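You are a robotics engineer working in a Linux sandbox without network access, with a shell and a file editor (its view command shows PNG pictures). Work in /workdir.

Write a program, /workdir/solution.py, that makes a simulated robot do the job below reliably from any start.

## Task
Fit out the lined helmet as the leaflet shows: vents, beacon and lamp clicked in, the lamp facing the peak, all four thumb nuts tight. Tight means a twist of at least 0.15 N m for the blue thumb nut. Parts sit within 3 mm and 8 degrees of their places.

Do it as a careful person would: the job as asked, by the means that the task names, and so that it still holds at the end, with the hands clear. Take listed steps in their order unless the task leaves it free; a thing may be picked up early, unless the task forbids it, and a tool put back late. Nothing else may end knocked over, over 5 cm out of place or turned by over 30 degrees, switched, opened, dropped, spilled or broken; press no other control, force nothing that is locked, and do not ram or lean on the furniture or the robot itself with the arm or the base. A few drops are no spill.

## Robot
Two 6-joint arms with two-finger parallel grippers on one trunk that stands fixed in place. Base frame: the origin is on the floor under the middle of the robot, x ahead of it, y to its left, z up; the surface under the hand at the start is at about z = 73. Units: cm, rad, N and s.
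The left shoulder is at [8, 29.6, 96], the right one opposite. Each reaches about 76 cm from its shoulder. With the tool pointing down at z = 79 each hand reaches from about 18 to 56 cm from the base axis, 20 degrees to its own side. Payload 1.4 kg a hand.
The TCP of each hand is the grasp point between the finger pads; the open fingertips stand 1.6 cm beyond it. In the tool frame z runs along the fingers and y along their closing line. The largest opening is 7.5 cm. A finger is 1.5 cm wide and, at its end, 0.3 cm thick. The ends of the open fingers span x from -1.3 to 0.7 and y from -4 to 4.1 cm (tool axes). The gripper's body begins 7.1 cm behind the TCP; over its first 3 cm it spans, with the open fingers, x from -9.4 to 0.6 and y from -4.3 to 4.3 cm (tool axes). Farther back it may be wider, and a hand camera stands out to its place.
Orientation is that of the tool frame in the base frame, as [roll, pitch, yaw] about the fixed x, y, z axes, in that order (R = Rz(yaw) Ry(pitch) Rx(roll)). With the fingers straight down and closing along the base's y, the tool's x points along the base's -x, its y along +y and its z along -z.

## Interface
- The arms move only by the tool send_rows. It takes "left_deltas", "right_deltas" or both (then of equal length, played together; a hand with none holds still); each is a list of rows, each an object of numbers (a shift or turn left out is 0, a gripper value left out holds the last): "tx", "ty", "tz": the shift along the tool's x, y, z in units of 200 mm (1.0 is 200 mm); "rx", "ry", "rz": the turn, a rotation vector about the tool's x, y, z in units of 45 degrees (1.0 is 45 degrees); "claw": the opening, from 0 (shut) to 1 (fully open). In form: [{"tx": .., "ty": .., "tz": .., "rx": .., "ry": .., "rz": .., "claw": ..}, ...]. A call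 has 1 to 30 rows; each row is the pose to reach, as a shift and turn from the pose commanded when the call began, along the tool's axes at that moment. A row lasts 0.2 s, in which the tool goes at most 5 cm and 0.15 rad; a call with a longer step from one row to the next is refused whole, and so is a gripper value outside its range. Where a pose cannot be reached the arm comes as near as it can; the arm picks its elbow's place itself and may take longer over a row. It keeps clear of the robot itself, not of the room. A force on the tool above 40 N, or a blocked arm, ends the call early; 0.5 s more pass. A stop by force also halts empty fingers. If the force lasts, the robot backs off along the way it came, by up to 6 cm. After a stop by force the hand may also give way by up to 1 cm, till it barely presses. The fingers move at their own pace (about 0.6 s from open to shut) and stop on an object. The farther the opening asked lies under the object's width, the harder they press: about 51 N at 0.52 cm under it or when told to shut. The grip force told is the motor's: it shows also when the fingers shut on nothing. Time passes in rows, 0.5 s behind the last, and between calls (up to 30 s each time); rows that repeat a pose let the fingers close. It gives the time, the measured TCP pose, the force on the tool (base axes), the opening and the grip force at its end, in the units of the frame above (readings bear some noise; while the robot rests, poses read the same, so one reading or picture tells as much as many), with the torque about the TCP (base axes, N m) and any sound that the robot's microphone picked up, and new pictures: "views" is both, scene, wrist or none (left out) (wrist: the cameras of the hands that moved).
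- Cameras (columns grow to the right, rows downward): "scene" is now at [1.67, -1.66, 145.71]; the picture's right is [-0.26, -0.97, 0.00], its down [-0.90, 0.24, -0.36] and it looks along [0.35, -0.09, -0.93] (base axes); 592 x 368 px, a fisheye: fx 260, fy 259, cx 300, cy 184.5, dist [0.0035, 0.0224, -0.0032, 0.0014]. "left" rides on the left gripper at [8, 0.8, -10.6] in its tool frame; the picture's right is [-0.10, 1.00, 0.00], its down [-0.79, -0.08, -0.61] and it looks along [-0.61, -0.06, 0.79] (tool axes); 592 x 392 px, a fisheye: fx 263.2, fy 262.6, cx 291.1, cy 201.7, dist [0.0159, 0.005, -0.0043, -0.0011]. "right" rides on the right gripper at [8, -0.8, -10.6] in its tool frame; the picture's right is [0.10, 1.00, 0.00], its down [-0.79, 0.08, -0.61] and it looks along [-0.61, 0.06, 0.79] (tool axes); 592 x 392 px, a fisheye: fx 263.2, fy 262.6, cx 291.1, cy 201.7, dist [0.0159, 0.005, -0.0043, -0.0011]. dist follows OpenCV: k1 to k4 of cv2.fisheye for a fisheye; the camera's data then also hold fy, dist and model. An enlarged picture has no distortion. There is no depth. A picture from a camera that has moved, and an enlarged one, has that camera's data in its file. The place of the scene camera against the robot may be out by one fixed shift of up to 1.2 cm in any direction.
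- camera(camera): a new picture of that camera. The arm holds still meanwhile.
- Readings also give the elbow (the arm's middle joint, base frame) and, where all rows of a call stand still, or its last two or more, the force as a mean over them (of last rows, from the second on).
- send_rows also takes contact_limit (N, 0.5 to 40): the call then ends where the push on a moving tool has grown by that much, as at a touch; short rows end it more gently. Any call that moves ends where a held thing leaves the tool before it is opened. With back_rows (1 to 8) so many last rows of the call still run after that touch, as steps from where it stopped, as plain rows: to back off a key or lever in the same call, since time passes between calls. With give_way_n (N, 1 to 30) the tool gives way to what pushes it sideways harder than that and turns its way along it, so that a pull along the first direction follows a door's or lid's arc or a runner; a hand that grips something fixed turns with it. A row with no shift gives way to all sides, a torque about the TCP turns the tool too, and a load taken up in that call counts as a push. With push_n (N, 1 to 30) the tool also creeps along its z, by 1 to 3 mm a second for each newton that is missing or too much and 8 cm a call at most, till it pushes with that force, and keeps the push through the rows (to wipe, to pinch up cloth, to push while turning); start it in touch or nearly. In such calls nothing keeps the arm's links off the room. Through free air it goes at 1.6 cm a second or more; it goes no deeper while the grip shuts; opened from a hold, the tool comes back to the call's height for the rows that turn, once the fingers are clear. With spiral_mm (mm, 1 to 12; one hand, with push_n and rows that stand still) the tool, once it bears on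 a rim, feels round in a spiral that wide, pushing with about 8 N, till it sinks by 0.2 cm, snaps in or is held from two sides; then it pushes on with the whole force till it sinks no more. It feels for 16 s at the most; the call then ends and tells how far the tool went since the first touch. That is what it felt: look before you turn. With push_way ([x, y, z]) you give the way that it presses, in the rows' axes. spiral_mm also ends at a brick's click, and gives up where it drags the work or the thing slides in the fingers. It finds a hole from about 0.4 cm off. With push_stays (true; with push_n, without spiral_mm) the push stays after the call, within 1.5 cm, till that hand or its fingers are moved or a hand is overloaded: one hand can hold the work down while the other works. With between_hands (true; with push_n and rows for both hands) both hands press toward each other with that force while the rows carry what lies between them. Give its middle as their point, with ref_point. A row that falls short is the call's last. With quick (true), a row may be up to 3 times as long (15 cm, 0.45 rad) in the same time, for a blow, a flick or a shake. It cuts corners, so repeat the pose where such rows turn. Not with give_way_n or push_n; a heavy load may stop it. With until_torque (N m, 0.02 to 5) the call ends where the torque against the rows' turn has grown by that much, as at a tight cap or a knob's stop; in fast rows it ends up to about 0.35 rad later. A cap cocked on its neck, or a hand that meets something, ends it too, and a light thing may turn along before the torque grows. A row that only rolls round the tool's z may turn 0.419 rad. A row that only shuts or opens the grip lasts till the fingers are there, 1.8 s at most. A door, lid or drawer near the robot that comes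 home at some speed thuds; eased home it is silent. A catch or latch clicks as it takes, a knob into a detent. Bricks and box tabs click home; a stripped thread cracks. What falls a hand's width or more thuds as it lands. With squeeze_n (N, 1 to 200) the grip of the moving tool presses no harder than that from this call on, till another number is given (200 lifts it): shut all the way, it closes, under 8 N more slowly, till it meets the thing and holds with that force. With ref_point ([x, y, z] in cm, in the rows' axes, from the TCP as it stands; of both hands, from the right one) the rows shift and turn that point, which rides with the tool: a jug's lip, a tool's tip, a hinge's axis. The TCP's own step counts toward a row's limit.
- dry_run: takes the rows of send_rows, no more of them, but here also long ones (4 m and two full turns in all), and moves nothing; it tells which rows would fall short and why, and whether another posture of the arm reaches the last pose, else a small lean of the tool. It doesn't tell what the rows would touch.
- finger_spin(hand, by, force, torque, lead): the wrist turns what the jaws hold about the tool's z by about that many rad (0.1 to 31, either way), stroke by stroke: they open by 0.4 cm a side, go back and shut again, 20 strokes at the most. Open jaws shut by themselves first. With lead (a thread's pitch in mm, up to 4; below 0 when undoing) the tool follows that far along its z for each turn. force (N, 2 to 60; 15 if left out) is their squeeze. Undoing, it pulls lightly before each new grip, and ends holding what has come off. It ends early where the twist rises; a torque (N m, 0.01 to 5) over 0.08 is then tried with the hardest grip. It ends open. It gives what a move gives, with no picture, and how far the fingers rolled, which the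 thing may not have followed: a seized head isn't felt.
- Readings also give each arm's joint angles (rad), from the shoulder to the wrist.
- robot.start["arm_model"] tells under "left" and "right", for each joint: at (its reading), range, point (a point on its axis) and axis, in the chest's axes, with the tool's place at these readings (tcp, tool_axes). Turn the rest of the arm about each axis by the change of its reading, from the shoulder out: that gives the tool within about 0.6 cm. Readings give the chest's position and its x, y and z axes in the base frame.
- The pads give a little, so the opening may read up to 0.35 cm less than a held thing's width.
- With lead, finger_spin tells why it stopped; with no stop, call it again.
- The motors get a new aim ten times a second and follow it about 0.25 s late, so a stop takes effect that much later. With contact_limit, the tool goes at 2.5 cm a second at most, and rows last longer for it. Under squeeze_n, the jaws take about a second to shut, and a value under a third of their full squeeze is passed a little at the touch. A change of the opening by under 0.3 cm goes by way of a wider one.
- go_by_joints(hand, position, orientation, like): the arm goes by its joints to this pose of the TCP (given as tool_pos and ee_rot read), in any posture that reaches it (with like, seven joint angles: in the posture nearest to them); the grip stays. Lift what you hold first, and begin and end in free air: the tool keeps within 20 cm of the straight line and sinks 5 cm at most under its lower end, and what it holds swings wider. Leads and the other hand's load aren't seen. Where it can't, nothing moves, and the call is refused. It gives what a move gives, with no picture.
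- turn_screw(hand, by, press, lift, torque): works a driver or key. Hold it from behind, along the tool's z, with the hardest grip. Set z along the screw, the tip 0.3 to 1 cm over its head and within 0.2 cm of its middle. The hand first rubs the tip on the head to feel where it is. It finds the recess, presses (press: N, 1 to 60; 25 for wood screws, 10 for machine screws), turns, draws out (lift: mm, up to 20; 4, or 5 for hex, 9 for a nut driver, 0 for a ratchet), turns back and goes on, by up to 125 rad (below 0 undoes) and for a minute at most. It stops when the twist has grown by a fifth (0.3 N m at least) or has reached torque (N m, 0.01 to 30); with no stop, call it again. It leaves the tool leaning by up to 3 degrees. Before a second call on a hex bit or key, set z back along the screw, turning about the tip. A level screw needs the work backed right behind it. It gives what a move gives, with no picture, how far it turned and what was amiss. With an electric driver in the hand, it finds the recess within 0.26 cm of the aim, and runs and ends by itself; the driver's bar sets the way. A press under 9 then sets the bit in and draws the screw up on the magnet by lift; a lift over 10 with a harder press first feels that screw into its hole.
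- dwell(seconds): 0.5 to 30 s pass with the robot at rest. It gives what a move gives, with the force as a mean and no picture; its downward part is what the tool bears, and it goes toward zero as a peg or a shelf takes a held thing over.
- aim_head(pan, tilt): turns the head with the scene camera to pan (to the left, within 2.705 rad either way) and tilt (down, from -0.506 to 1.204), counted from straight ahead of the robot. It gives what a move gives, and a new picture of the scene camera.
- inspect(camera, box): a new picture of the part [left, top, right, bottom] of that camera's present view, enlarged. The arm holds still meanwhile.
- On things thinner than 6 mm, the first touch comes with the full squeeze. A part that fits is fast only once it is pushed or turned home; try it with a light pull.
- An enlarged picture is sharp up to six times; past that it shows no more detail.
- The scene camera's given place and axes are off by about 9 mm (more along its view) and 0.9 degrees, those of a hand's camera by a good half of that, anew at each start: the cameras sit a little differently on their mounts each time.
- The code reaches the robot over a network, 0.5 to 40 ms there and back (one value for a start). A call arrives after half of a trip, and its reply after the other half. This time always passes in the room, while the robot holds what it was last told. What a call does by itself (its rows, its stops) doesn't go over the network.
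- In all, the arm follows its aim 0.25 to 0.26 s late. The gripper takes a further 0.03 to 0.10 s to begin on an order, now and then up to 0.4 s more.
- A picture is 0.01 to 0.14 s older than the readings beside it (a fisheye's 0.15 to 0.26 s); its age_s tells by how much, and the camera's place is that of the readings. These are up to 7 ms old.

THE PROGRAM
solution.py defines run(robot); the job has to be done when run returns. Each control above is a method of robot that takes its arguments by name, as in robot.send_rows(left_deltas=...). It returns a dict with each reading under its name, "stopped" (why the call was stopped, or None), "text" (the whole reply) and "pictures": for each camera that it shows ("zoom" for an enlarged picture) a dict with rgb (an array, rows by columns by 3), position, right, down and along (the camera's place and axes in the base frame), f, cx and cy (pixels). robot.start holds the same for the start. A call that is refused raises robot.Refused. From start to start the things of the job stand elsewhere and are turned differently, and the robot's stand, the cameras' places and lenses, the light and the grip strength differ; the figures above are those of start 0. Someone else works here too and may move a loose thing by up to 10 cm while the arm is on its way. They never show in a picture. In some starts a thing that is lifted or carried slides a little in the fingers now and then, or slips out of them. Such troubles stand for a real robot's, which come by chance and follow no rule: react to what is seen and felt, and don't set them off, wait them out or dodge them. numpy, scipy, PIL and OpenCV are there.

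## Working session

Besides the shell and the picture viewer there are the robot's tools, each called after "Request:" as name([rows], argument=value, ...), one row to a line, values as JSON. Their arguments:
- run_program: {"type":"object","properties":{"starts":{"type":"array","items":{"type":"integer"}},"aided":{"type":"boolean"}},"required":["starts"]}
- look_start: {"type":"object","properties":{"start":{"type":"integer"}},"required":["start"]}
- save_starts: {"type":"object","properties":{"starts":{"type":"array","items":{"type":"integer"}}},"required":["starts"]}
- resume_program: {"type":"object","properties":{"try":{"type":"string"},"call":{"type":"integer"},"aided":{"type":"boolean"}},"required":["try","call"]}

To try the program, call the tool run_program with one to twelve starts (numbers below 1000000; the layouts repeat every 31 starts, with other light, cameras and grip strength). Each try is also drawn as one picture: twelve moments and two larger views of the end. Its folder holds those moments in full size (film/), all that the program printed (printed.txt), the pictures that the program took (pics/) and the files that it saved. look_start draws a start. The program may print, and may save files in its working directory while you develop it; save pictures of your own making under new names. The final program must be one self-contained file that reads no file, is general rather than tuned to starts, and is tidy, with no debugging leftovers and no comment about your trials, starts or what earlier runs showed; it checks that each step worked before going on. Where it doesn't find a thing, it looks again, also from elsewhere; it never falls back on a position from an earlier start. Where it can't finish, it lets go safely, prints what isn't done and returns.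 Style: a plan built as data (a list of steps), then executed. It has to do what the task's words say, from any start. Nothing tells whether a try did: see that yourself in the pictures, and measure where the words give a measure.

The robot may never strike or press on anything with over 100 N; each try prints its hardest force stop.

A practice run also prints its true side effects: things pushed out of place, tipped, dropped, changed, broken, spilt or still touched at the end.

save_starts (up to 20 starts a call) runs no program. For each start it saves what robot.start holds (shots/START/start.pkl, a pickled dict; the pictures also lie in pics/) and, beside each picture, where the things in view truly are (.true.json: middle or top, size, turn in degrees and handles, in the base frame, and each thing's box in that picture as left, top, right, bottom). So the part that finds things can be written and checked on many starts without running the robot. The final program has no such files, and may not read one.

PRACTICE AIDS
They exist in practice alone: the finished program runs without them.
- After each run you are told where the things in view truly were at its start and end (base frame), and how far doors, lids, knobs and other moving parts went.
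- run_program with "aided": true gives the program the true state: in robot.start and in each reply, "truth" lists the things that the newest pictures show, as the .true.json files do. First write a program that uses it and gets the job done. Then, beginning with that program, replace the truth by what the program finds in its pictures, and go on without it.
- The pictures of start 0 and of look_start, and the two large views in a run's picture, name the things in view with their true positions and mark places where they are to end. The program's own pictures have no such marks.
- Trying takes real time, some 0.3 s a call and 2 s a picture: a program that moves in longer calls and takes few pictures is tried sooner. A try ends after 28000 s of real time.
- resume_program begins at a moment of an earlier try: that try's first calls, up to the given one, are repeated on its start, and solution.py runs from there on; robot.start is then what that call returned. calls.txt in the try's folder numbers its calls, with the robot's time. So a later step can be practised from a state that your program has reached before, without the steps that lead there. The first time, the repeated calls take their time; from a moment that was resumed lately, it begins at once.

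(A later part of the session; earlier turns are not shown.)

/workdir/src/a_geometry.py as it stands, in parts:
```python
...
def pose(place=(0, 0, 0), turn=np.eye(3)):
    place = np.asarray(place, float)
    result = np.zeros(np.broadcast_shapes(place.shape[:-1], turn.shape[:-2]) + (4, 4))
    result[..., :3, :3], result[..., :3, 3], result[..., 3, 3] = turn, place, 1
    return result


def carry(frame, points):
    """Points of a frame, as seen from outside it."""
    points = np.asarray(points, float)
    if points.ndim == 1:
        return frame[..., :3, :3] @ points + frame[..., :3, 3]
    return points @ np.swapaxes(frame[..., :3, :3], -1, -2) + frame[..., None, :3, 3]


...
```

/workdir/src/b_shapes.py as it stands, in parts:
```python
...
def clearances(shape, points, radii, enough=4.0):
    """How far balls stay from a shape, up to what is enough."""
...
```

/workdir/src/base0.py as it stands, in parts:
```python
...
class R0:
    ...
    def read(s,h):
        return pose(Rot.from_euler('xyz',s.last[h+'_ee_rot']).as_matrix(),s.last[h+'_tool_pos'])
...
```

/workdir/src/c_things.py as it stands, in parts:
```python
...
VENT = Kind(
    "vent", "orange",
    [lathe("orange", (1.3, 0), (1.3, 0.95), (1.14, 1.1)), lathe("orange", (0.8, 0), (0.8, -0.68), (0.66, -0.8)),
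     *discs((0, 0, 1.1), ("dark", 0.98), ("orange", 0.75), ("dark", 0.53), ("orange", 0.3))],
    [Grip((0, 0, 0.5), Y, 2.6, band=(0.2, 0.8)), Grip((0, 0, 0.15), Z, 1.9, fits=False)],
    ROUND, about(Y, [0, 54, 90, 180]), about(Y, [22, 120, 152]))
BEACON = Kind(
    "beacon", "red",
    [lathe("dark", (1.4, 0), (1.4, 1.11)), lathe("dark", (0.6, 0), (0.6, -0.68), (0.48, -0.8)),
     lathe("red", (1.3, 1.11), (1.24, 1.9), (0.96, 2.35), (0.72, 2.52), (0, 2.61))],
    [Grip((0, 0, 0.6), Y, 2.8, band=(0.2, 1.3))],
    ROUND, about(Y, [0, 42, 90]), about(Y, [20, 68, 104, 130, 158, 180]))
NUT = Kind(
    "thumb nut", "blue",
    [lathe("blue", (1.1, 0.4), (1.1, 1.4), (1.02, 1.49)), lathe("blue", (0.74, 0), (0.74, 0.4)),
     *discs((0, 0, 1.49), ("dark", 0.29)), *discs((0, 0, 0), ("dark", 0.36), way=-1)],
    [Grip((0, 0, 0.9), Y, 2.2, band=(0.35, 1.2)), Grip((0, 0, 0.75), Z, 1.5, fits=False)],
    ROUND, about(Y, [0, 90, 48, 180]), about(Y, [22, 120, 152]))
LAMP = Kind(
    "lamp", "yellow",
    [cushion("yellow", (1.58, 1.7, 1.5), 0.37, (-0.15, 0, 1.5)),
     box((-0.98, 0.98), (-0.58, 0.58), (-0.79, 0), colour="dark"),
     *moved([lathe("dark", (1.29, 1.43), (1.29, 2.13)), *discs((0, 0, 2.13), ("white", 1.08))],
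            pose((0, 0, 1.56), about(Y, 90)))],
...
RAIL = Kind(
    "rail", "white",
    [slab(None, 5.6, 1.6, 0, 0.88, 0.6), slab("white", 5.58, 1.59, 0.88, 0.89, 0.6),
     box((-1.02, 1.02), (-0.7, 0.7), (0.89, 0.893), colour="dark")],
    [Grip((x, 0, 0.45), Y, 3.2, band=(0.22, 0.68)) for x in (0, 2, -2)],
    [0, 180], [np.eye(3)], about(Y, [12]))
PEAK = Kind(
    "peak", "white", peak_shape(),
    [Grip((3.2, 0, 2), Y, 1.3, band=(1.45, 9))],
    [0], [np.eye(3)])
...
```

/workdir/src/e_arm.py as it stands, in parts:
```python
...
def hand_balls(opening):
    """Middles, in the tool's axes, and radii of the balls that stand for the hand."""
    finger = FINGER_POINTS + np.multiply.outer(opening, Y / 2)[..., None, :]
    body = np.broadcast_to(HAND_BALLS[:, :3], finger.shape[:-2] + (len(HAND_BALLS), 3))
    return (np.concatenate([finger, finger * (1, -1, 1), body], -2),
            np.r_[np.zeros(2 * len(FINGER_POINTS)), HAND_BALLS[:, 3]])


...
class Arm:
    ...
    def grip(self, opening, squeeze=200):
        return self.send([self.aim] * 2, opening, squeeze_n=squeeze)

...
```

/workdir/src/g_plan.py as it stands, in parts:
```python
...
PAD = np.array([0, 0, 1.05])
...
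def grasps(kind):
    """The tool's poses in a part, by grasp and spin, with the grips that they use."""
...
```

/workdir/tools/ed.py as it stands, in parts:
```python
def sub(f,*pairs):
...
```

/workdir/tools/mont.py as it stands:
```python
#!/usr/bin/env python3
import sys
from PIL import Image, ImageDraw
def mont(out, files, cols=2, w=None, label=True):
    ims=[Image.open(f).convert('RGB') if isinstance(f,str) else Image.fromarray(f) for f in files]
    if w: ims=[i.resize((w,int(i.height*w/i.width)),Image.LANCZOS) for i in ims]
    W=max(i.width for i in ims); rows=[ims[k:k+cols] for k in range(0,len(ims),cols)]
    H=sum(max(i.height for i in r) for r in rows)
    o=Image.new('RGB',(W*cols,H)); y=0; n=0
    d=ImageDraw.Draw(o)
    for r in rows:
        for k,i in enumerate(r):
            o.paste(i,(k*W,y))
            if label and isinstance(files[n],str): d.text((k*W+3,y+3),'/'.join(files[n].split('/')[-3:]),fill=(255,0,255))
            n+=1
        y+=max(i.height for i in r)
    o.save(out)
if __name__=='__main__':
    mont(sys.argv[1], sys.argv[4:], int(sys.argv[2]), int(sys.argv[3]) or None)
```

```bash
cd /workdir && cat src/f_*.py
```

```text
# ---------------------------------------------------------------------------- finding things

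def seek(picture, image, points, weights, guess, spread):
    """The pose near a guess at which weighted points gather the most of an image."""
    random, best = np.random.default_rng(0), np.zeros((1, 6))
    for stage in range(9):
        count, width = (4000, 1) if stage < 3 else (2000, 0.9 * 0.68 ** stage)
        around = best[random.integers(len(best), size=count)] * (stage >= 3)
        steps = np.r_[best, around + random.normal(size=(count, 6)) * spread * width]
        pixels = picture.project(carry(nudged(guess, steps), points)).astype(np.float32)
        scores = cv2.remap(image.astype(np.float32), pixels, None, cv2.INTER_LINEAR) @ weights
        best = steps[np.argsort(-scores)[:120 - 13 * stage]]
    return nudged(guess, best[0]), scores.max() / weights[weights > 0].sum()


def seek_sheet(picture, image, corners, guess, spread):
    """Finds a rectangle that stands out in an image."""
    points, shares = [], np.linspace(0.1, 0.9, 6)[:, None]
    for start, end, onward in zip(corners, np.roll(corners, -1, 0), np.roll(corners, -2, 0)):
        points += [start + (end - start) * shares + unit(onward - end) * inset for inset in (0.6, -0.6, 3, -3)]
    return seek(picture, image, np.concatenate(points), np.tile(np.repeat([1, -1], 6), 8), guess, spread)


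def fit_helmet(pictures, guess, fitted, spread, blockers=(), **options):
    """Fits the helmet with the parts that are on it. The spread holds for its crown."""
    shape = moved(HELMET + [solid for thing in fitted for solid in thing.shape], pose(-CROWN))
    fit = fit_edges(shape, guess @ pose(CROWN), pictures, spread, blockers=blockers, **options)
    return Fit(fit.frame @ pose(-CROWN), fit.support, fit.edges)


def seek_helmet(picture, guess, spread, blockers=()):
    """Finds the bare helmet by the bright rings of its sockets."""
    grey = picture.rgb.min(2).astype(np.float32)
    ridges = np.clip(cv2.GaussianBlur(grey, (0, 0), 1.5) - cv2.GaussianBlur(grey, (0, 0), 4), -20, 30)
    points = np.concatenate([circle(12) * ring + (x, y, 0) for x, y, ring in SOCKETS])
    crown, _ = seek(picture, cv2.GaussianBlur(ridges, (0, 0), 1), points, np.ones(len(points)),
                    guess @ pose(CROWN), spread)
    return fit_helmet([picture], crown @ pose(-CROWN), [], [2] * 3 + [0.1] * 3, blockers, reaches=(0.2, 0.15, 0.1, 0.05))


def camera_pose(data):
    left, _, right = np.linalg.svd(np.array([data["right"], data["down"], data["along"]], float).T)
    return pose(data["position"], left @ right)


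def above_surface(eye, ray, height):
    """The point of a ray at a height over the table, the board or a holder."""
    return eye + ray * min(first_hits(SURFACES, eye - height * Z, ray[None])[1][0], 200)


def locate(kind, pictures, point, search, blockers):
    """Finds how a loose part lies near a point. The pose is the one that the last picture shows."""
    patches = [Patch(picture, kind, point, search, blockers) for picture in pictures]
    scores = np.array([np.mean([patch.match(turn)[0] for patch in patches]) for turn in kind.turns])
    tried, results = [], []
    for number in np.argsort(-scores):
        turn = kind.turns[number]
        if len(tried) == 5 or scores[number] < scores.max() - 0.06:
            break
        if any(kind.difference(turn, other) < 20 * DEG for other in tried):
            continue
        tried.append(turn)
        merit = 0
        for picture, patch in zip(pictures, patches):
            turn, _, ray = patch.climb(turn, [Z])
            height = carry(kind.lying(turn, np.zeros(3)), kind.middle)[2]
            guess = pose(above_surface(picture.eye, ray, height), turn)
            fit = fit_edges(moved(kind.shape, pose(-kind.middle)), guess, [picture], (2, 2, 0.4, 0.12, 0.12, 0.3),
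                            blockers=[*blockers, *SURFACES[1:]], reaches=(0.12 * kind.radius + 0.1, 0.25, 0.15, 0.1, 0.05))
            turn = fit.frame[:3, :3]
            merit += fit.support + 0.15 * np.log(1 + fit.support * fit.edges) + 2 * patch.match(turn)[0]
        unsteady = ramp(norm(rotvec(kind.topple(turn))), 4 * DEG, 15 * DEG)
        results.append((merit - 0.08 * unsteady, Fit(fit.frame @ pose(-kind.middle), fit.support, fit.edges)))
    return max(results, key=lambda result: result[0])[1]


def spots(picture, kind, background):
    """Points over the bench where a picture shows enough of a part's colour, the largest first."""
    shade = tone(cv2.GaussianBlur(picture.rgb, (0, 0), 1.2), kind.colour)
    level = 0.5
    if kind.colour == "white":
        pixels = picture.project(np.array(list(product(np.linspace(*BOARD_X, 8), np.linspace(*BOARD_Y, 20), [BOARD_TOP]))))
        columns, rows = pixels[picture.shows(pixels)].astype(int).T
        level = np.percentile(shade[rows, columns] if len(rows) > 20 else shade, 60) + 0.6
    mask = cv2.morphologyEx((shade > level).astype(np.uint8), cv2.MORPH_CLOSE, np.ones((5, 5), np.uint8))
    thickness, found = cv2.distanceTransform(np.pad(mask, 1), cv2.DIST_L2, 5)[1:-1, 1:-1].copy(), []
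    for _ in range(150):
        _, thickest, _, pixel = cv2.minMaxLoc(thickness)
        if thickest < 2:
            break
        ray = picture.rays(np.array(pixel))
        point = above_surface(picture.eye, ray, 1.2)
        scale = picture.scale(point)
        cv2.circle(thickness, pixel, int(max(1.5 * thickest, min(kind.radius, 3) * scale)), 0, -1)
        on_table = TABLE_X[0] - 1 < point[0] < TABLE_X[1] and TABLE_Y[0] < point[1] < TABLE_Y[1]
        hidden = first_hits(background, picture.eye, ray[None])[1][0] < norm(point - picture.eye) + 1
        if on_table and not hidden and min(0.16 * kind.radius, 1) < thickest / scale < 1.3 * kind.radius:
            found.append(point)
    return found


class Bench:
    """What is known of the workplace: where the robot stands, what lies about and what is fitted."""

    def __init__(self, robot):
        self.robot = robot
        self.arms = [Arm(robot, "left"), Arm(robot, "right")]
        self.helmet, self.leaflet = np.eye(4), None
        self.loose, self.fitted = [], []
        self.overview = None

    def assembly(self):
        return moved(HELMET + [solid for thing in self.fitted for solid in thing.shape], self.helmet)

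    def tall_things(self):
        return [solid for solid in self.assembly() if not solid.is_mark] + [self.leaflet]

    def obstacles(self, arm, but=None):
        others = [other.body() for other in self.arms if other is not arm]
        loose = [solid for thing in self.loose if thing is not but for solid in thing.shape]
        return SURFACES + PEGS + WALLS + moved(TRUNK, arm.stand) + self.tall_things() + others + loose

    def park(self, but=None):
        for arm in self.arms:
            if arm is not but and np.abs(arm.joints - PARKED).max() > 0.05:
                arm.travel(PARKED, self.obstacles(arm) if self.leaflet else [])

    def look(self, points, least=45):
        """An enlarged picture from the scene camera."""
        return zoom(self.robot, "scene", self.overview, points, least)

    def find_helmet(self):
        """Finds the board, the helmet on it and the leaflet, and so sets up the bench frame."""
        corners = np.array([(x, y, BOARD_TOP) for x, y in zip(np.repeat(BOARD_X, 2), (*BOARD_Y, *BOARD_Y[::-1]))])
        for pan, tilt in ((0, 1.05), (0.15, 0.95), (-0.15, 1.15), (0.4, 0.9), (-0.4, 0.9)):
            data = self.robot.aim_head(pan=pan, tilt=tilt)["pictures"]["scene"]
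            self.robot.dwell(seconds=0.5)
            data = self.robot.camera(camera="scene")["pictures"]["scene"]
            view = self.overview = Picture(data, camera_pose(data))
            board, _ = seek_sheet(view, tone(view.rgb, "green"), corners, pose((47, 0, 73)), (8, 8, 0.5, 0, 0, 0.1))
            fit = seek_helmet(self.look(carry(board, CROWN + 11 * circle(8))), board, (0.6, 0.6, 0.6, 0.01, 0.01, 0.02))
            if fit.support > 0.6:
                break
        else:
            raise Trouble("the helmet is not to be seen")
        view.frame = inv(fit.frame) @ view.frame
        level = pose(carry(fit.frame, CROWN), rot(rotvec(fit.frame[:3, :3]) * Z)) @ pose(-CROWN)
        for arm in self.arms:
            arm.stand = inv(level)
        white = tone(view.rgb, "white")
        white = ramp(white, *np.percentile(white, (50, 97)))
        self.leaflet = LEAFLET.moved(seek_sheet(view, white, LEAFLET_FACE, pose((32, -26, 0)), (5, 6, 0, 0, 0, 0.2))[0])

    def survey(self, look, regions, wanted, blockers=()):
        """Brings the list of loose parts up to date. Wanted tells how many of each kind there are."""
        pictures, blockers = [look(region) for region in regions], [*self.tall_things(), *blockers]
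        for thing, picture in product(list(self.loose), pictures):
            if thing in self.loose and in_sight(picture, thing, blockers):
                if Patch(picture, thing.kind, thing.middle, 0.4, blockers).match(thing.frame[:3, :3])[0] < 0.75:
                    self.loose.remove(thing)
        for kind, count in wanted.items():
            if sum(thing.kind is kind for thing in self.loose) >= count:
                continue
            found = []
            for picture in pictures:
                for point in spots(picture, kind, blockers):
                    known = self.loose + [thing for support, thing in found if support > 0.6]
                    if not any(thing.kind.colour == kind.colour and touches(thing, point) for thing in known):
                        close = look(ball(point, 1.6 * kind.radius))
                        fit = locate(kind, [close], point, 0.7 * kind.radius, blockers)
                        found.append((fit.support * ramp(fit.edges, 0, 10 * kind.radius), Thing(kind, fit.frame, close)))
            for support, thing in sorted(found, key=lambda entry: -entry[0]):
                alike = [other for other in self.loose if other.kind is kind]
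                if (support > (0.5 if kind.colour == "white" else 0.25) and len(alike) < count
                        and all(norm(other.middle - thing.middle) > kind.radius for other in alike)):
                    self.loose.append(thing)

    def survey_from_above(self, wanted):
        tiles = [list(product((-22, 30), (y - 24, y + 24), [0])) for y in (-38, -2, 34)]
        self.survey(self.look, tiles, wanted)


def touches(thing, point):
    return clearances([Solid(None, carry(thing.frame, thing.kind.points))], point[None], 0)[0] < 0.6


def in_sight(picture, thing, blockers):
    rim = thing.middle + 0.6 * thing.kind.radius * circle(6)
    depths = first_hits(blockers, picture.eye, unit(rim - picture.eye))[1]
    return picture.shows(picture.project(rim), 5).all() and (depths > norm(rim - picture.eye, axis=1)).all()


# ---------------------------------------------------------------------------- calibration

def fingertips(arm):
    """Where the hand's camera sees the fingertips: pairs of a point of the tool and a ray in the camera's axes."""
    pictures, openings = [], []
    arm.travel(PARKED - 0.55 * np.eye(6)[3], [])
    for opening in (WIDE_OPEN, 1.6, 4.4):
        arm.grip(opening)
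        pictures.append(arm.look(carry(arm.tool, [(0.6, y, 1.6) for y in (-5.5, 5.5)])))
        openings.append(arm.opening)
    shades = np.array([cv2.GaussianBlur(picture.rgb.mean(2), (0, 0), 1) for picture in pictures])
    behind, pairs = shades.max(0), []
    for picture, shade, opening in zip(pictures, shades, openings):
        black = np.median(shade[shade < 0.75 * behind])
        mask = (shade < (behind + black) / 2) & (shade < 0.85 * behind)
        count, labels, stats, middles = cv2.connectedComponentsWithStats(mask.astype(np.uint8))
        largest = np.argsort(-stats[1:, cv2.CC_STAT_AREA])[:2] + 1
        for side, label in zip((-1, 1), sorted(largest, key=lambda label: middles[label, 0])):
            rows, columns = np.nonzero(labels == label)
            pixel = np.array([columns[rows < rows.min() + 2].mean(), rows.min() - 0.5])
            pairs.append(((0.6, side * (opening / 2 + 0.18), 1.6), picture.rays(pixel) @ picture.frame[:3, :3]))
    return np.array(pairs)


def viewpoints(arm, target, obstacles, distances, room, count=3000):
    """Joint angles, chosen at random, at which the hand's camera looks at a point past the fingertips."""
    random = np.random.default_rng(1)
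    turns = (about(Z, random.uniform(0, 360, count)) @ about(Y, random.uniform(125, 215, count))
             @ about(X, random.uniform(-45, 45, count)))
    sight = arm.mount[:3, :3] @ unit(np.array([0, -0.33, 1]))
    ahead = arm.mount[:3, 3] + np.outer(random.uniform(*distances, count), sight)
    tools = pose(target - np.einsum("nij,nj->ni", turns, ahead), turns)
    q, slack = arm.solve(tools)
    steep = -(turns @ sight)[:, 2]
    q, steep = q[slack > 0.15], steep[slack > 0.15]
    free = arm.room(q, WIDE_OPEN, obstacles, room + 1) > room
    return q[free], steep[free]


def calibrate(bench, arm):
    """Learns the errors of an arm's readings and of its camera's mount from views of the fingers and the helmet."""
    stand, tips, views = arm.stand, fingertips(arm), []
    prior = np.repeat([0.6, 0.012, 0.035, 1, 0.015, 0.003], [3, 3, 6, 3, 4, 2])

    def misfit(errors):
        arm.mount, arm.offsets, arm.sag = nudged(MOUNTS[arm.name], errors[:6]), errors[6:12], errors[15:19]
        arm.stand = nudged(np.eye(4), np.r_[errors[12:15], errors[19:], 0]) @ stand
        gaps = [errors / prior / 2, (unit(carry(inv(arm.mount), tips[:, 0])) - tips[:, 1]).ravel() / 0.001]
        for q, crown in views:
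            gaps.append(step_between(pose(CROWN), arm.tool_at(q) @ arm.mount @ crown) / np.repeat([0.07, 0.004], 3))
        return np.concatenate(gaps)

    def adjust(errors):
        errors = least_squares(misfit, errors, x_scale=prior, loss="soft_l1").x
        misfit(errors)
        return errors

    errors = adjust(np.zeros(len(prior)))
    choices, steep = viewpoints(arm, CROWN + 2 * Y, bench.obstacles(arm), (21, 30), 5, count=8000)
    choices = choices[steep > min(0.55, np.median(steep))]
    chosen = [choices[norm(choices - choices.mean(0), axis=1).argmin()]]
    while len(chosen) < 14:
        apart = norm((choices[:, None] - chosen) / (choices.std(0) + 0.05), axis=2).min(1)
        chosen.append(choices[apart.argmax()])
    for q in [chosen[0], *sorted(chosen[1:8], key=lambda q: q[5]), *chosen[8:]]:
        arm.travel(q, bench.obstacles(arm), WIDE_OPEN)
        arm.rest()
        picture = arm.look(CROWN + 2 * Y + 9.5 * circle(12))
        doubt = 1 if len(views) < 2 else 0.5
        fit = seek_helmet(picture, np.eye(4), np.repeat([1.3, 0.035], 3) * doubt, fingers(arm.tool, arm.opening))
        if fit.support > 0.55 and fit.edges > 120:
            views.append((arm.joints, inv(picture.frame) @ fit.frame @ pose(CROWN)))
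            errors = adjust(errors)
        if len(views) == 8:
            break
    arm.travel(PARKED, bench.obstacles(arm))
    if len(views) < 4:
        raise Trouble(f"the {arm.name} hand's camera does not make out the helmet")
```

```bash
cd /workdir && cat src/g_*.py src/h_*.py dev/dbg.py dev/t2.py tools/feas.py tools/off.py tools/ed.py tools/build.py
```

```text
# ---------------------------------------------------------------------------- choosing grasps

PAD = np.array([0, 0, 1.05])
TIP_CORNERS = np.array([(x, 0, FINGER[0][0]) for x in FINGER[0][1:3]])
SNUG, AMPLE = 0.6, 1.8
REGRASP_COST = 3


@dataclass(eq=False)
class Seat:
    """A part's place on the helmet, and how far the part goes down from where it first can touch."""
    frame: np.ndarray
    depth: float


@dataclass
class Transfer:
    """One pick and place: the tool's pose in the part, and the part's pose on its seat or on the bench."""
    arm: Arm
    grasp: np.ndarray
    width: float
    target: np.ndarray
    seat: Seat
    cost: float


@cache
def grasps(kind):
    """The tool's poses in a part, by grasp and spin, with the grips that they use."""
    found = {}
    for number, grip in enumerate(kind.grips):
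        ahead = -X if grip.closing is Z else -Z
        for side, pitch in product((1, -1), range(0, 360, 5)):
            closing = side * grip.closing
            turn = np.c_[np.cross(closing, ahead), closing, ahead] @ about(Y, pitch)
            place, tips = np.array(grip.centre, float), (TIP_CORNERS - PAD) @ turn[2]
            if turn[2, 2] < -0.3:
                place[2] = max(place[2], grip.band[0] - tips.min())
            elif turn[2, 2] > 0.3:
                place[2] = min(place[2], grip.band[1] - tips.max())
            tool = pose(place, turn) @ pose(-PAD)
            points, radii = hand_balls(grip.width + SNUG)
            if clearances(kind.shape, carry(tool, points), radii, 1).min() > 0.1:
                found.setdefault((number, *(turn[2] if kind.is_round else turn).round(3).ravel()), (tool, grip))
    tools, grips = zip(*found.values())
    return pose(turn=kind.spins) @ np.array(tools)[:, None], grips


def way_back(tool):
    """The way by which the hand comes to the bench and leaves it."""
    return unit(Z - tool[..., :3, 2])


def awkwardness(arm, tools, widths, retreat, obstacles=None):
    """How near poses of the tool come to the arm's limits and to obstacles; infinite where it fails."""
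    q, slack = arm.solve(np.array([tools, shifted(tools, retreat)]))
    slack = slack.min(0)
    cost = np.where(slack > 0.06, 2 * ramp(slack, 0.35, 0.06) ** 2 + 0.5 * angle(tools[:, :3, 2], -Z) ** 2, np.inf)
    if obstacles is not None:
        for angles, spare, least in ((q[0], SNUG, 0.1), (q.mean(0), SNUG, 0.1), (q[1], SNUG, 0.1), (q[0], AMPLE, -9)):
            open_ = np.flatnonzero(np.isfinite(cost))
            room = arm.room(angles[open_], widths[open_] + spare, obstacles, 0.5, caution=3) if len(open_) else 0
            cost[open_] += np.where(room > least, 0.5 * ramp(room, 0.5, -0.2), np.inf)
    return cost


def grasp_costs(arm, kind, frames, obstacles=None, seat=None):
    """The cost of each grasp of a part at poses that differ only in place and heading, and the best spin."""
    tools, grips = grasps(kind)
    widths = np.array([grip.width for grip in grips])
    down = tools[..., :3, :3].swapaxes(-1, -2) @ -frames[0, 2, :3]
    usable = (down[..., 2] > 0.5) & (np.abs(down[..., 1]) < (0.7 if obstacles else 0.3))
    grasp, spin = np.nonzero(usable & np.array([[grip.fits or seat is None] for grip in grips]))
    placed = (frames[:, None] @ tools[grasp, spin]).reshape(-1, 4, 4)
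    retreat = 4 * way_back(placed) if seat is None else (seat.depth + 1.2) * Z
    cost = awkwardness(arm, placed, np.tile(widths[grasp], len(frames)), retreat, obstacles)
    cost += 4 * placed[:, 2, 1] ** 2
    if seat is not None:
        rise = np.arcsin(unit(carry(placed, arm.mount[:3, 3]) - frames[0, :3, 3])[:, 2])
        cost += 3 * ramp(rise, 40 * DEG, 8 * DEG) ** 2 + np.where(rise > 8 * DEG, 0, np.inf)
    costs = np.full((len(frames), *usable.shape), np.inf)
    costs[:, grasp, spin] = cost.reshape(len(frames), -1)
    return costs.min(2), costs.argmin(2)


def free_places(bench, thing):
    """Points on the board where a part can be set down to be taken anew."""
    others = [solid for other in bench.loose if other is not thing for solid in other.shape]
    margin = min(thing.kind.radius + 1, 5)
    points = np.array(list(product(np.linspace(BOARD_X[0] + margin, BOARD_X[1] - margin, 10),
                                   np.linspace(BOARD_Y[0] + margin, BOARD_Y[1] - margin, 30), [BOARD_TOP])))
    room = clearances(others + PEGS + SURFACES[2:] + HELMET[:1], points + 0.7 * Z, thing.kind.radius, 3)
    places = []
    for number in np.argsort(norm(points, axis=1) / 100 - room):
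        if room[number] > 1.2 and all(norm(points[number] - place) > 8 for place in places):
            places.append(points[number])
    return places


def plan_transfer(bench, thing, seats):
    """The first transfer of the cheapest chain that brings a part to one of the seats, or None."""
    kind, arms = thing.kind, bench.arms
    tools, grips = grasps(kind)
    obstacles = [bench.obstacles(arm, but=thing) for arm in arms]

    def checked(frame, seat=None):
        tables = [grasp_costs(arm, kind, frame[None], around, seat) for arm, around in zip(arms, obstacles)]
        return (np.concatenate([table[k][0] for table in tables]) for k in (0, 1))

    def transfer(column, frame, spins, seat, cost):
        arm, grasp = divmod(column, len(grips))
        tool = tools[grasp, take_spins[column]]
        return Transfer(arms[arm], tool, grips[grasp].width, frame @ tools[grasp, spins[column]] @ inv(tool), seat, cost)

    take, take_spins = checked(thing.frame)
    fits, fit_spins = map(np.array, zip(*(checked(bench.helmet @ seat.frame, seat) for seat in seats)))
    number, column = np.unravel_index((take + fits).argmin(), fits.shape)
    best = transfer(column, bench.helmet @ seats[number].frame, fit_spins[number], seats[number], (take + fits).min())
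    if best.cost > take.min() + REGRASP_COST + fits.min():
        places = free_places(bench, thing)
        groups = [np.array([kind.lying(turn, place) for turn in kind.headings(rest, 30) for place in places])
                  for rest in kind.rests]
        frames, spins = np.concatenate(groups), {}
        table = np.concatenate([np.hstack([grasp_costs(arm, kind, group)[0] for arm in arms]) for group in groups]) + 0.6
        for _ in range(120):
            onward = fits.min(0)
            for _ in range(3):
                by_way_of = table + REGRASP_COST + (table + onward).min(1, keepdims=True)
                onward = np.minimum(onward, by_way_of.min(0))
            number, column = np.unravel_index((take + by_way_of).argmin(), table.shape)
            cost = take[column] + by_way_of[number, column]
            if cost >= best.cost:
                break
            if number in spins:
                return transfer(column, frames[number], spins[number], None, cost)
            table[number], spins[number] = checked(frames[number])
    return best if np.isfinite(best.cost) else None


# ---------------------------------------------------------------------------- handling parts

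def refit(thing, picture, spread, blockers, axes=np.eye(3), start=None):
    """Fits a part near its known pose. The spread holds for its middle."""
    middle = pose(thing.kind.middle)
    fit = fit_edges(moved(thing.kind.shape, inv(middle)), thing.frame @ middle, [picture], spread, axes, blockers,
                    start=None if start is None else start @ middle)
    return Fit(fit.frame @ inv(middle), fit.support, fit.edges)


def settled(thing, frame):
    """A part's newly found pose, spun like its old one and laid flat where it nearly lies so."""
    kind = thing.kind
    turn = kind.like(frame[:3, :3], thing.frame[:3, :3])
    if norm(rotvec(kind.topple(turn))) < 5 * DEG:
        turn = kind.topple(turn) @ turn
    return pose(carry(frame, kind.middle), turn) @ pose(-kind.middle)


def widest(arm, tool, width, obstacles, most=AMPLE):
    """The widest opening that leaves the fingers room at a pose."""
    openings = width + np.linspace(most, SNUG, 7)
    room = arm.room(np.tile(arm.solve(tool)[0], (7, 1)), openings, obstacles, 0.4)
    return openings[np.argmax(room >= np.minimum(room[-1], 0.4) - 0.03)]


def approach(bench, thing, seats, transfer):
    """Brings a hand over a part and looks at it. Plans anew as long as it lies otherwise than thought."""
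    for _ in range(4):
        arm, tool = transfer.arm, thing.frame @ transfer.grasp
        bench.park(but=arm)
        arm.travel(arm.solve(shifted(tool, 4 * way_back(tool)))[0], bench.obstacles(arm), transfer.width + AMPLE)
        arm.rest()
        picture = arm.look(ball(thing.middle, thing.kind.radius + 1.5))
        blockers = bench.tall_things() + fingers(arm.tool, arm.opening)
        fit = locate(thing.kind, [view for view in (thing.picture, picture) if view], thing.middle, 1.5, blockers)
        if fit.support < 0.45:
            bench.loose.remove(thing)
            raise Trouble(f"the {thing.kind.name} is not where it was seen")
        frame = settled(thing, fit.frame)
        change, thing.frame = step_between(thing.frame, frame), frame
        if norm(change[:3]) < 0.6 and norm(change[3:]) < 8 * DEG and arm.solve(frame @ transfer.grasp)[1] > 0.04:
            return transfer
        thing.picture = picture
        transfer = plan_transfer(bench, thing, seats)
        if transfer is None:
            break
    raise Trouble(f"no grasp found for the {thing.kind.name}")


def pick(bench, thing, transfer):
    arm, kind = transfer.arm, thing.kind
    tool = thing.frame @ transfer.grasp
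    opening = widest(arm, tool, transfer.width, bench.obstacles(arm, but=thing))
    arm.glide(shifted(tool, 1.6 * way_back(tool)), opening=opening)
    for stage in range(5):
        picture = arm.look(ball(thing.middle, kind.radius + 0.5))
        fit = refit(thing, picture, (0.3, 0.3, 0.1, 0.03, 0.03, 0.05), fingers(arm.tool, arm.opening) + SURFACES[1:])
        if fit.support < 0.4:
            arm.glide(shifted(tool, 4 * way_back(tool)))
            bench.loose.remove(thing)
            raise Trouble(f"the {kind.name} has moved")
        thing.frame = settled(thing, fit.frame)
        tool = thing.frame @ transfer.grasp
        gap = carry(tool, PAD) - carry(arm.tool, PAD)
        if stage == 0:
            arm.glide(shifted(tool, 0.15 * Z), pace=0.4)
        elif norm(gap) > 0.12 and stage < 4:
            arm.inch(carry(arm.tool, PAD), gap, [1, 3, 4])
        else:
            break
    arm.grip(0, squeeze=12)
    arm.grip(0)
    bench.loose.remove(thing)
    if abs(arm.opening + 0.15 - transfer.width) > 0.4:
        arm.grip(opening)
        arm.glide(shifted(tool, 4 * way_back(tool)))
        raise Trouble(f"the fingers missed the {kind.name}")
    arm.load = Thing(kind, shifted(inv(transfer.grasp), gap @ arm.tool[:3, :3] * (1, 0, 1)))
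    arm.glide(shifted(tool, 4 * way_back(tool)))


def check_load(arm):
    """Looks how the part sits in the fingers now. A part that is gone is no longer the arm's load."""
    kind, tool = arm.load.kind, arm.tool
    thing, blockers = Thing(kind, tool @ arm.load.frame), fingers(tool, arm.opening)
    picture = arm.look(ball(thing.middle, kind.radius + 0.5))
    fit = refit(thing, picture, (0.12, 0.05, 0.12, 0.01, 0.04, 0.01), blockers, tool[:3, :3])
    if fit.support < 0.75:
        patch = Patch(picture, kind, thing.middle, 1.5, blockers)
        turn = max(about(tool[:3, 1], range(-60, 61, 6)) @ thing.frame[:3, :3], key=lambda turn: patch.match(turn)[0])
        start = pose(picture.eye + patch.range * patch.match(turn)[1] - turn @ kind.middle, turn)
        slid = refit(thing, picture, (1, 0.05, 1, 0.02, 0.4, 0.02), blockers, tool[:3, :3], start)
        fit = slid if slid.support > fit.support + 0.05 else fit
    if fit.support < 0.35 or arm.opening < 0.5:
        arm.load = None
        raise Trouble(f"the {kind.name} slipped out of the fingers")
    arm.load.frame = inv(tool) @ fit.frame


def sight_helmet(bench, arm, focus):
    """Where the hand's camera finds the helmet, with most weight on what lies round a point."""
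    picture = arm.look(np.r_[ball(focus, 2), carry(bench.helmet, CROWN + circle(8) * (6.5, 5, 0))])
    blockers = fingers(arm.tool, arm.opening) + (moved(arm.load.shape, arm.tool) if arm.load else [])
    fit = fit_helmet([picture], bench.helmet, bench.fitted, (0.15, 0.15, 0.1, 0.004, 0.004, 0.008), blockers)
    if fit.support < 0.3:
        raise Trouble("the helmet is not made out from the hand")
    return fit.frame


def offset(bench, arm, target):
    """From the held part to its place on the helmet, as the hand's camera sees it."""
    place = carry(arm.tool, arm.load.frame[:3, 3])
    return (sight_helmet(bench, arm, target[:3, 3]) @ inv(bench.helmet) @ target)[:3, 3] - place


def line_up(bench, arm, target, depth):
    """Brings the held part just over its seat, so that the shoulder alone can lower it in."""
    arm.glide(shifted(target, (depth + 0.4) * Z) @ inv(arm.load.frame), pace=0.4)
    for tolerance in (0.04, 0.05, 0.05, 0.06, 0.07, 0.08, 0.1, np.inf):
        gap = offset(bench, arm, target) + depth * Z
        place = carry(arm.tool, arm.load.frame[:3, 3])
        swing = arm.levers(place)[1]
        aside = gap - swing * gap[2] / swing[2]
        if gap[2] > -0.08 and tolerance < 1:
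            arm.inch(place, swing * (gap[2] + 0.3) / swing[2], [1])
        elif norm(aside) > tolerance:
            arm.inch(place, aside, [1, 3, 4])
        else:
            return place, swing / -swing[2], -gap[2]


import time, pickle, traceback
cv2.setNumThreads(1)
np.set_printoptions(suppress=True,precision=2,linewidth=200,legacy='1.25')
_LOG=open('log.txt','w'); _N=[0,0,0.]; _T0=time.process_time()
def log(*a): print(f'[{_N[1]} t{_N[2]:.0f} c{time.process_time()-_T0:.0f}]',*a,file=_LOG,flush=True)
class Spy:
    def __init__(s,r): s._r=r; s.start=r.start; s.Refused=r.Refused; s.last=r.start; s.truth=r.start.get('truth')
    def __getattr__(s,n):
        def f(**kw):
            x=getattr(s._r,n)(**kw); _N[1]+=1; _N[2]=x.get('t',_N[2]); s.last=x
            if x.get('truth'): s.truth=x['truth']
            if x.get('stopped'): log('STOP',x['stopped'])
            extra=[l for l in x['text'].split('\n') if any(w in l.lower() for w in ('sound','click','thud','leant','crack','heard','reach','slid','slip'))]
            if extra: log('TEXT',extra)
            return x
        return f
def overlay(p,shape,T,name,blockers=(),size=400):
    P,n,a,b=outline(moved(shape,T),p,blockers)
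    if len(P)<3: im=cv2.resize(p.rgb,(size,size))
    else:
        u=p.project(P); c=(u.min(0)+u.max(0))/2; k=size/(np.ptp(u,axis=0).max()*1.3+30)
        im=cv2.warpAffine(p.rgb,np.c_[np.eye(2)*k,size/2-k*c],(size,size),flags=cv2.INTER_CUBIC)
        for x in (u-c)*k+size/2: cv2.circle(im,tuple(int(v) for v in (x*8).round()),7,(0,255,0),-1,cv2.LINE_AA,3)
    cv2.putText(im,f'{_N[0]} {name}',(4,14),0,.5,(255,0,255),1); cv2.imwrite(f'o{_N[0]:03d}.jpg',im[:,:,::-1]); _N[0]+=1; return f'o{_N[0]-1}'
def wrap(name):
    def deco(g):
        if '.' in name: c,m=name.split('.'); c=globals()[c]; f=getattr(c,m); setattr(c,m,lambda *a,**k:g(f,*a,**k))
        else: f=globals()[name]; globals()[name]=lambda *a,**k:g(f,*a,**k)
    return deco
def desc(kind,T): return f"{kind.name} {carry(T,kind.middle)} tilt {angle(T[:3,2],Z)/DEG:.0f} yaw {np.arctan2(T[1,0],T[0,0])/DEG:.0f}"
def dd(s): return np.r_[s[:3],s[3:]/DEG]
@wrap('locate')
def _(f,kind,pictures,point,search,blockers):
    r=f(kind,pictures,point,search,blockers); log('locate',desc(kind,r.frame),f'sup {r.support:.2f} n{r.edges}',overlay(pictures[-1],kind.shape,r.frame,f'{kind.name} {r.support:.2f}',blockers)); return r
@wrap('seek_helmet')
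def _(f,picture,guess,spread,blockers=()):
    r=f(picture,guess,spread,blockers); log('seek_helmet',dd(step_between(guess@pose(CROWN),r.frame@pose(CROWN))),f'sup {r.support:.2f} n{r.edges}',overlay(picture,HELMET,r.frame,f'helmet {r.support:.2f}',blockers)); return r
@wrap('least_squares')
def _(f,*a,**k):
    r=f(*a,**k); least_squares.last=r; return r
@wrap('calibrate')
def _(f,bench,arm):
    f(bench,arm); r=least_squares.last; v=r.fun[39:].reshape(-1,6)
    log('calib',arm.name,'mount',dd(r.x[:6]),'off',r.x[6:12]/DEG,'shift',r.x[12:15],'sag',r.x[15:]/DEG,'tips',np.abs(r.fun[21:39]).max().round(1),'rms mm',(v[:,:3].std()*.7).round(2),'deg',(v[:,3:].std()*.23).round(2))
@wrap('plan_transfer')
def _(f,bench,thing,seats):
    r=f(bench,thing,seats)
    if r is None: log('PLAN none',desc(thing.kind,thing.frame)); return r
    T=thing.frame@r.grasp; U=r.target@r.grasp; pit=lambda T:np.arctan2(-T[2,0],-T[2,2])/DEG
    log('PLAN',desc(thing.kind,thing.frame),r.arm.name,f'w{r.width} cost {r.cost:.1f} pitch {pit(T):.0f}->{pit(U):.0f}','seat' if r.seat else 'REST',desc(thing.kind,r.target)); return r
@wrap('refit')
def _(f,thing,picture,spread,blockers,axes=np.eye(3),start=None):
    r=f(thing,picture,spread,blockers,axes,start); m=pose(thing.kind.middle); log(' refit',dd(np.kron(np.eye(2),axes.T)@step_between(thing.frame@m,r.frame@m)),f'sup {r.support:.2f} n{r.edges}',overlay(picture,thing.kind.shape,r.frame,f'refit {r.support:.2f}',blockers)); return r
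@wrap('fit_helmet')
def _(f,pictures,guess,fitted,spread,blockers=(),**k):
    r=f(pictures,guess,fitted,spread,blockers,**k)
    if spread[0]<2: log(' helmet',dd(step_between(guess@pose(CROWN),r.frame@pose(CROWN))),f'sup {r.support:.2f} n{r.edges}',overlay(pictures[0],HELMET+[s for t in fitted for s in t.shape],r.frame,f'helmet {r.support:.2f}',blockers))
    return r
@wrap('offset')
def _(f,*a):
    r=f(*a); log(' offset',r); return r
@wrap('Arm.inch')
def _(f,arm,point,shift,joints):
    p=carry(inv(arm.tool),point); r=f(arm,point,shift,joints); log(' inch',np.array(shift),'got',carry(arm.tool,p)-point); return r
@wrap('Arm.grip')
def _(f,arm,*a,**k):
    r=f(arm,*a,**k); log(' grip',a,k,arm.opening); return r
def run(robot):
    robot=Spy(robot); b=Bench(robot)
    for a in b.arms: a.anchor()
    b.park(); b.find_helmet(); b.survey_from_above({VENT:4,BEACON:1,NUT:4,LAMP:1,PEAK:1,RAIL:1})
    for a in b.arms: calibrate(b,a)
    out=[]; Q=about(Z,-90)
    jobs=[(VENT,pose((-5.2,3.2,14.2)),.8,0),(VENT,pose((5.2,3.2,14.2)),.8,.2),(BEACON,pose((0,9.4,14.2)),.8,0),(RAIL,pose((0,0,14.7),Q),1.9,0),(NUT,pose((0,-4.2,15.6)),1,0)]
    for kind,fr,depth,off in jobs:
      try:
        seats=[Seat(fr,depth)]; th=[t for t in b.loose if t.kind is kind][0]
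        tr=approach(b,th,seats,plan_transfer(b,th,seats)); a=tr.arm; pick(b,th,tr); check_load(a)
        a.travel(a.solve(shifted(tr.target,(depth+1.2)*Z)@inv(a.load.frame))[0],b.obstacles(a)); a.rest(); check_load(a)
        place,way,h=line_up(b,a,shifted(tr.target,off*Y),depth)
        a.inch(place,way*(h+.35),[1]); g=offset(b,a,tr.target); log('F',a.wrench)
        T=shifted(a.tool,g*(1,1,.6 if kind is NUT else 1))
        for d in ((0,.3) if kind is NUT else (0,.3,.6,1,1.5,2,2.5,3)):
            txt=a.glide(T,pace=.25) if d==0 else a.follow([shifted(T,-(d-.15)*Z),shifted(T,-d*Z)])
            log('press',d,'F',a.wrench,'lag',(a.aim-a.joints)*1e3); out.append((a.side,a.aim,a.joints,a.wrench)); offset(b,a,tr.target)
            if a.wrench[2]>(8 if kind is RAIL else 22): break
        check_load(a); a.glide(a.tool)
        if kind is NUT: break
        a.load=None; a.grip(tr.width+1); a.glide(shifted(a.tool,2.5*Z)); b.fitted.append(Thing(kind,fr))
        H=sight_helmet(b,a,fr[:3,3]); t=Thing(kind,H@fr); refit(t,a.look(ball(t.middle,kind.radius+.5)),[.3]*3+[.1]*3,fingers(a.tool,a.opening)+moved(HELMET,H))
      except Trouble as e: log('TROUBLE',e); break
    pickle.dump((out,[dict(stand=a.stand,mount=a.mount,offsets=a.offsets,sag=a.sag,aim=a.aim,joints=a.joints,opening=a.opening) for a in b.arms],b.leaflet.points,a.load and a.load.frame,robot.start),open('state.pkl','wb'))
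    print(_N)
exec(open('/workdir/tools/off.py').read())
Q=about(Z,-90)
S=[(VENT,Seat(pose((x,y,14.2)),.8)) for x,y,_ in SOCKETS[:4]]+[(BEACON,Seat(pose((0,9.4,14.2)),.8)),(RAIL,Seat(pose((0,0,14.7),Q),1.9))]+[(NUT,Seat(pose((x,y,t-1)),1)) for x,y,f,t in STUDS[:2]]+[(PEAK,Seat(pose((0,-9,12.9),Q),2.2))]+[(NUT,Seat(pose((x,y,t-1)),1)) for x,y,f,t in STUDS[2:]]+[(LAMP,Seat(pose((0,0,15.6),Q),.8))]
for H in ((37.5,10),(37.5,-10),(42.5,10),(47.5,0),(47.5,10),(52.5,-5),(52.5,5),(57.5,-10),(57.5,0)):
    b=Bench(Fake); b.leaflet=LEAFLET.moved(pose((30,-25,0))); o=[]; t0=time.time()
    for a in b.arms: a.stand=pose((-H[0],-H[1],-73)); a.joints=PARKED
    for k,s in S:
        w=k.name.split()[-1][0]+':'
        for a in b.arms:
            c,sp=grasp_costs(a,k,s.frame[None],b.obstacles(a),s); g=c[0].argmin(); T=s.frame@grasps(k)[0][g,sp[0,g]]
            w+=(f'{np.arctan2(-T[2,0],-T[2,2])/DEG:.0f}({c.min():.1f})' if np.isfinite(c.min()) else 'X')+'/'*(a.side<0)
        o.append(w); b.fitted.append(Thing(k,s.frame))
    print(H,' '.join(o),round(time.time()-t0,1))
import sys,glob,pickle,time; sys.path.insert(0,'/workdir/tools')
exec(compile(''.join(open(f).read() for f in sorted(glob.glob('/workdir/src/[a-z]_*.py'))),'/workdir/solution.py','exec'))
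from mont import mont
np.set_printoptions(suppress=True,precision=2,linewidth=200,legacy='1.25')
class Fake: start=pickle.load(open('/workdir/shots/0/start.pkl','rb'))
def sub(f,*pairs):
    import glob
    f=(glob.glob(f'/workdir/src/{f}_*.py') or [f])[0]; s=open(f).read()
    for a,b in pairs:
        if isinstance(a,tuple):
            assert s.count(a[0])==1,(f,a[0],s.count(a[0])); i=s.index(a[0]); j=s.index(a[1],i+1) if a[1] else len(s); s=s[:i]+b+s[j:]
        else:
            assert s.count(a)==1,(f,a,s.count(a)); s=s.replace(a,b)
    open(f,'w').write(s)
#!/usr/bin/env python3
"""build.py [dev files...]: concatenates src/[a-z]_*.py (+ dev wrappers) into solution.py"""
import sys,glob
s=''.join(open(f).read() for f in sorted(glob.glob('/workdir/src/[a-z]_*.py'))).rstrip('\n')+'\n'
for f in sys.argv[1:]: s+='\n\n'+open(f'/workdir/dev/{f}.py').read()
compile(s,'solution.py','exec'); open('/workdir/solution.py','w').write(s); print(len(s.splitlines()),'lines')
```

View /workdir/start0/pics/000_scene.png

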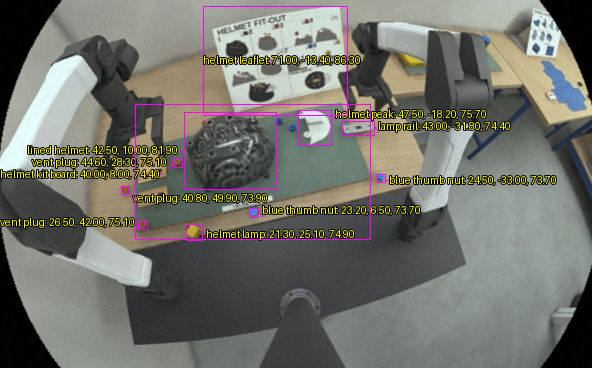

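```bash
cd /workdir && cat > tmp/g.py <<'E'
exec(open('/workdir/tools/off.py').read())
for k in (VENT,BEACON,NUT,LAMP,RAIL,PEAK):
    try:
        t,g=grasps(k); print(k.name,t.shape)
    except Exception as e: print(k.name,e)
k=PEAK;grip=k.grips[0]
turn=np.c_[np.cross(Y,-Z),Y,-Z]; tool=pose(grip.centre,turn)@pose(-PAD)
p,r=hand_balls(1.9)
for s in k.shape: print(s.is_mark, clearances([s],carry(tool,p),r,1).min())
E
python3 tmp/g.py
```

```text
vent not enough values to unpack (expected 2, got 0)
beacon not enough values to unpack (expected 2, got 0)
thumb nut not enough values to unpack (expected 2, got 0)
lamp not enough values to unpack (expected 2, got 0)
rail not enough values to unpack (expected 2, got 0)
peak not enough values to unpack (expected 2, got 0)
False 1
True 1
True 1
False 1
True 1
True 1
False 0
False 1
True 1
False 1
True 1
False 0
```

```bash
cd /workdir && python3 - <<'E'
import sys; sys.path.insert(0,'tools')
from ed import sub
sub('b',("least = np.full(len(flat), enough)","least = np.full(len(flat), enough, float)"))
E
python3 tmp/g.py | head -6; python3 tools/feas.py
```

```text
vent (74, 24, 4, 4)
beacon (72, 24, 4, 4)
thumb nut (74, 24, 4, 4)
lamp (432, 1, 4, 4)
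rail (404, 2, 4, 4)
peak (63, 1, 4, 4)
(37.5, 10) v:10(0.2)/20(0.4) v:5(0.2)/30(0.8) v:-0(0.2)/10(0.2) v:-0(0.2)/20(0.3) b:-0(0.2)/30(1.1) r:5(0.0)/25(0.1) n:-0(0.2)/25(0.4) n:10(0.2)/15(0.2) p:15(0.0)/10(0.0) n:15(0.1)/15(0.1) n:5(0.1)/5(0.1) l:5(0.0)/20(0.2) 1.0
(37.5, -10) v:30(0.8)/5(0.2) v:20(0.4)/10(0.2) v:20(0.3)/-0(0.2) v:10(0.2)/-0(0.2) b:10(0.2)/-5(0.2) r:25(0.1)/5(0.0) n:15(0.2)/10(0.2) n:25(0.4)/-0(0.2) p:X/-0(0.0) n:35(1.1)/5(0.1) n:30(0.6)/5(0.1) l:20(0.2)/5(0.0) 0.5
(42.5, 10) v:20(0.3)/25(0.7) v:15(0.3)/35(1.3) v:5(0.2)/15(0.3) v:-0(0.2)/25(0.4) b:-0(0.2)/40(1.7) r:10(0.0)/25(0.4) n:10(0.2)/30(0.6) n:15(0.2)/20(0.2) p:20(0.1)/15(0.1) n:15(0.2)/20(0.2) n:10(0.1)/10(0.1) l:15(0.0)/30(0.4) 0.6
(47.5, 0) v:30(0.9)/25(0.5) v:25(0.5)/30(0.9) v:20(0.3)/15(0.2) v:15(0.2)/20(0.3) b:10(0.2)/30(0.7) r:30(0.3)/30(0.3) n:15(0.2)/25(0.4) n:25(0.4)/15(0.2) p:X/-25(0.1) n:35(1.0)/15(0.2) n:25(0.3)/10(0.1) l:25(0.3)/25(0.3) 0.6
(47.5, 10) v:20(0.5)/35(1.3) v:-25(0.3)/45(2.6) v:10(0.2)/20(0.4) v:5(0.2)/30(0.8) b:-5(0.2)/45(2.4) r:25(0.1)/40(1.5) n:10(0.2)/40(1.6) n:15(0.2)/25(0.4) p:30(0.1)/25(0.3) n:25(0.3)/25(0.3) n:15(0.1)/15(0.2) l:20(0.1)/40(1.3) 0.6
(52.5, -5) v:45(2.6)/-45(0.6) v:35(1.5)/35(1.3) v:25(0.8)/20(0.3) v:20(0.4)/20(0.4) b:20(0.3)/30(0.7) r:45(2.5)/-25(0.6) n:30(0.6)/25(0.4) n:40(1.6)/20(0.2) p:X/-35(0.2) n:50(3.5)/20(0.2) n:40(1.5)/10(0.1) l:40(1.9)/25(0.8) 0.4
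(52.5, 5) v:35(1.3)/35(1.7) v:30(0.8)/45(2.6) v:20(0.4)/20(0.4) v:20(0.3)/30(0.8) b:15(0.2)/45(2.4) r:-30(0.4)/45(2.5) n:20(0.2)/40(1.6) n:25(0.4)/30(0.6) p:X/-35(0.4) n:35(1.3)/30(0.6) n:25(0.3)/15(0.2) l:-30(0.7)/40(1.9) 0.4
(57.5, -10) v:X/35(1.3) v:50(3.8)/40(1.9) v:40(2.0)/-20(0.3) v:35(1.3)/20(0.5) b:35(1.1)/35(1.1) r:X/-40(1.8) n:40(2.2)/30(0.6) n:X/25(0.4) p:X/X n:X/30(0.6) n:X/15(0.2) l:X/30(1.0) 0.3
(57.5, 0) v:45(3.0)/40(2.0) v:40(1.9)/45(3.4) v:-40(0.8)/25(0.5) v:25(0.5)/-45(0.9) b:25(0.4)/45(2.4) r:-45(1.8)/-40(2.4) n:30(0.7)/40(1.6) n:40(1.6)/30(0.7) p:X/-55(0.6) n:50(4.1)/35(1.0) n:40(1.5)/20(0.2) l:40(1.9)/40(1.9) 0.3
```

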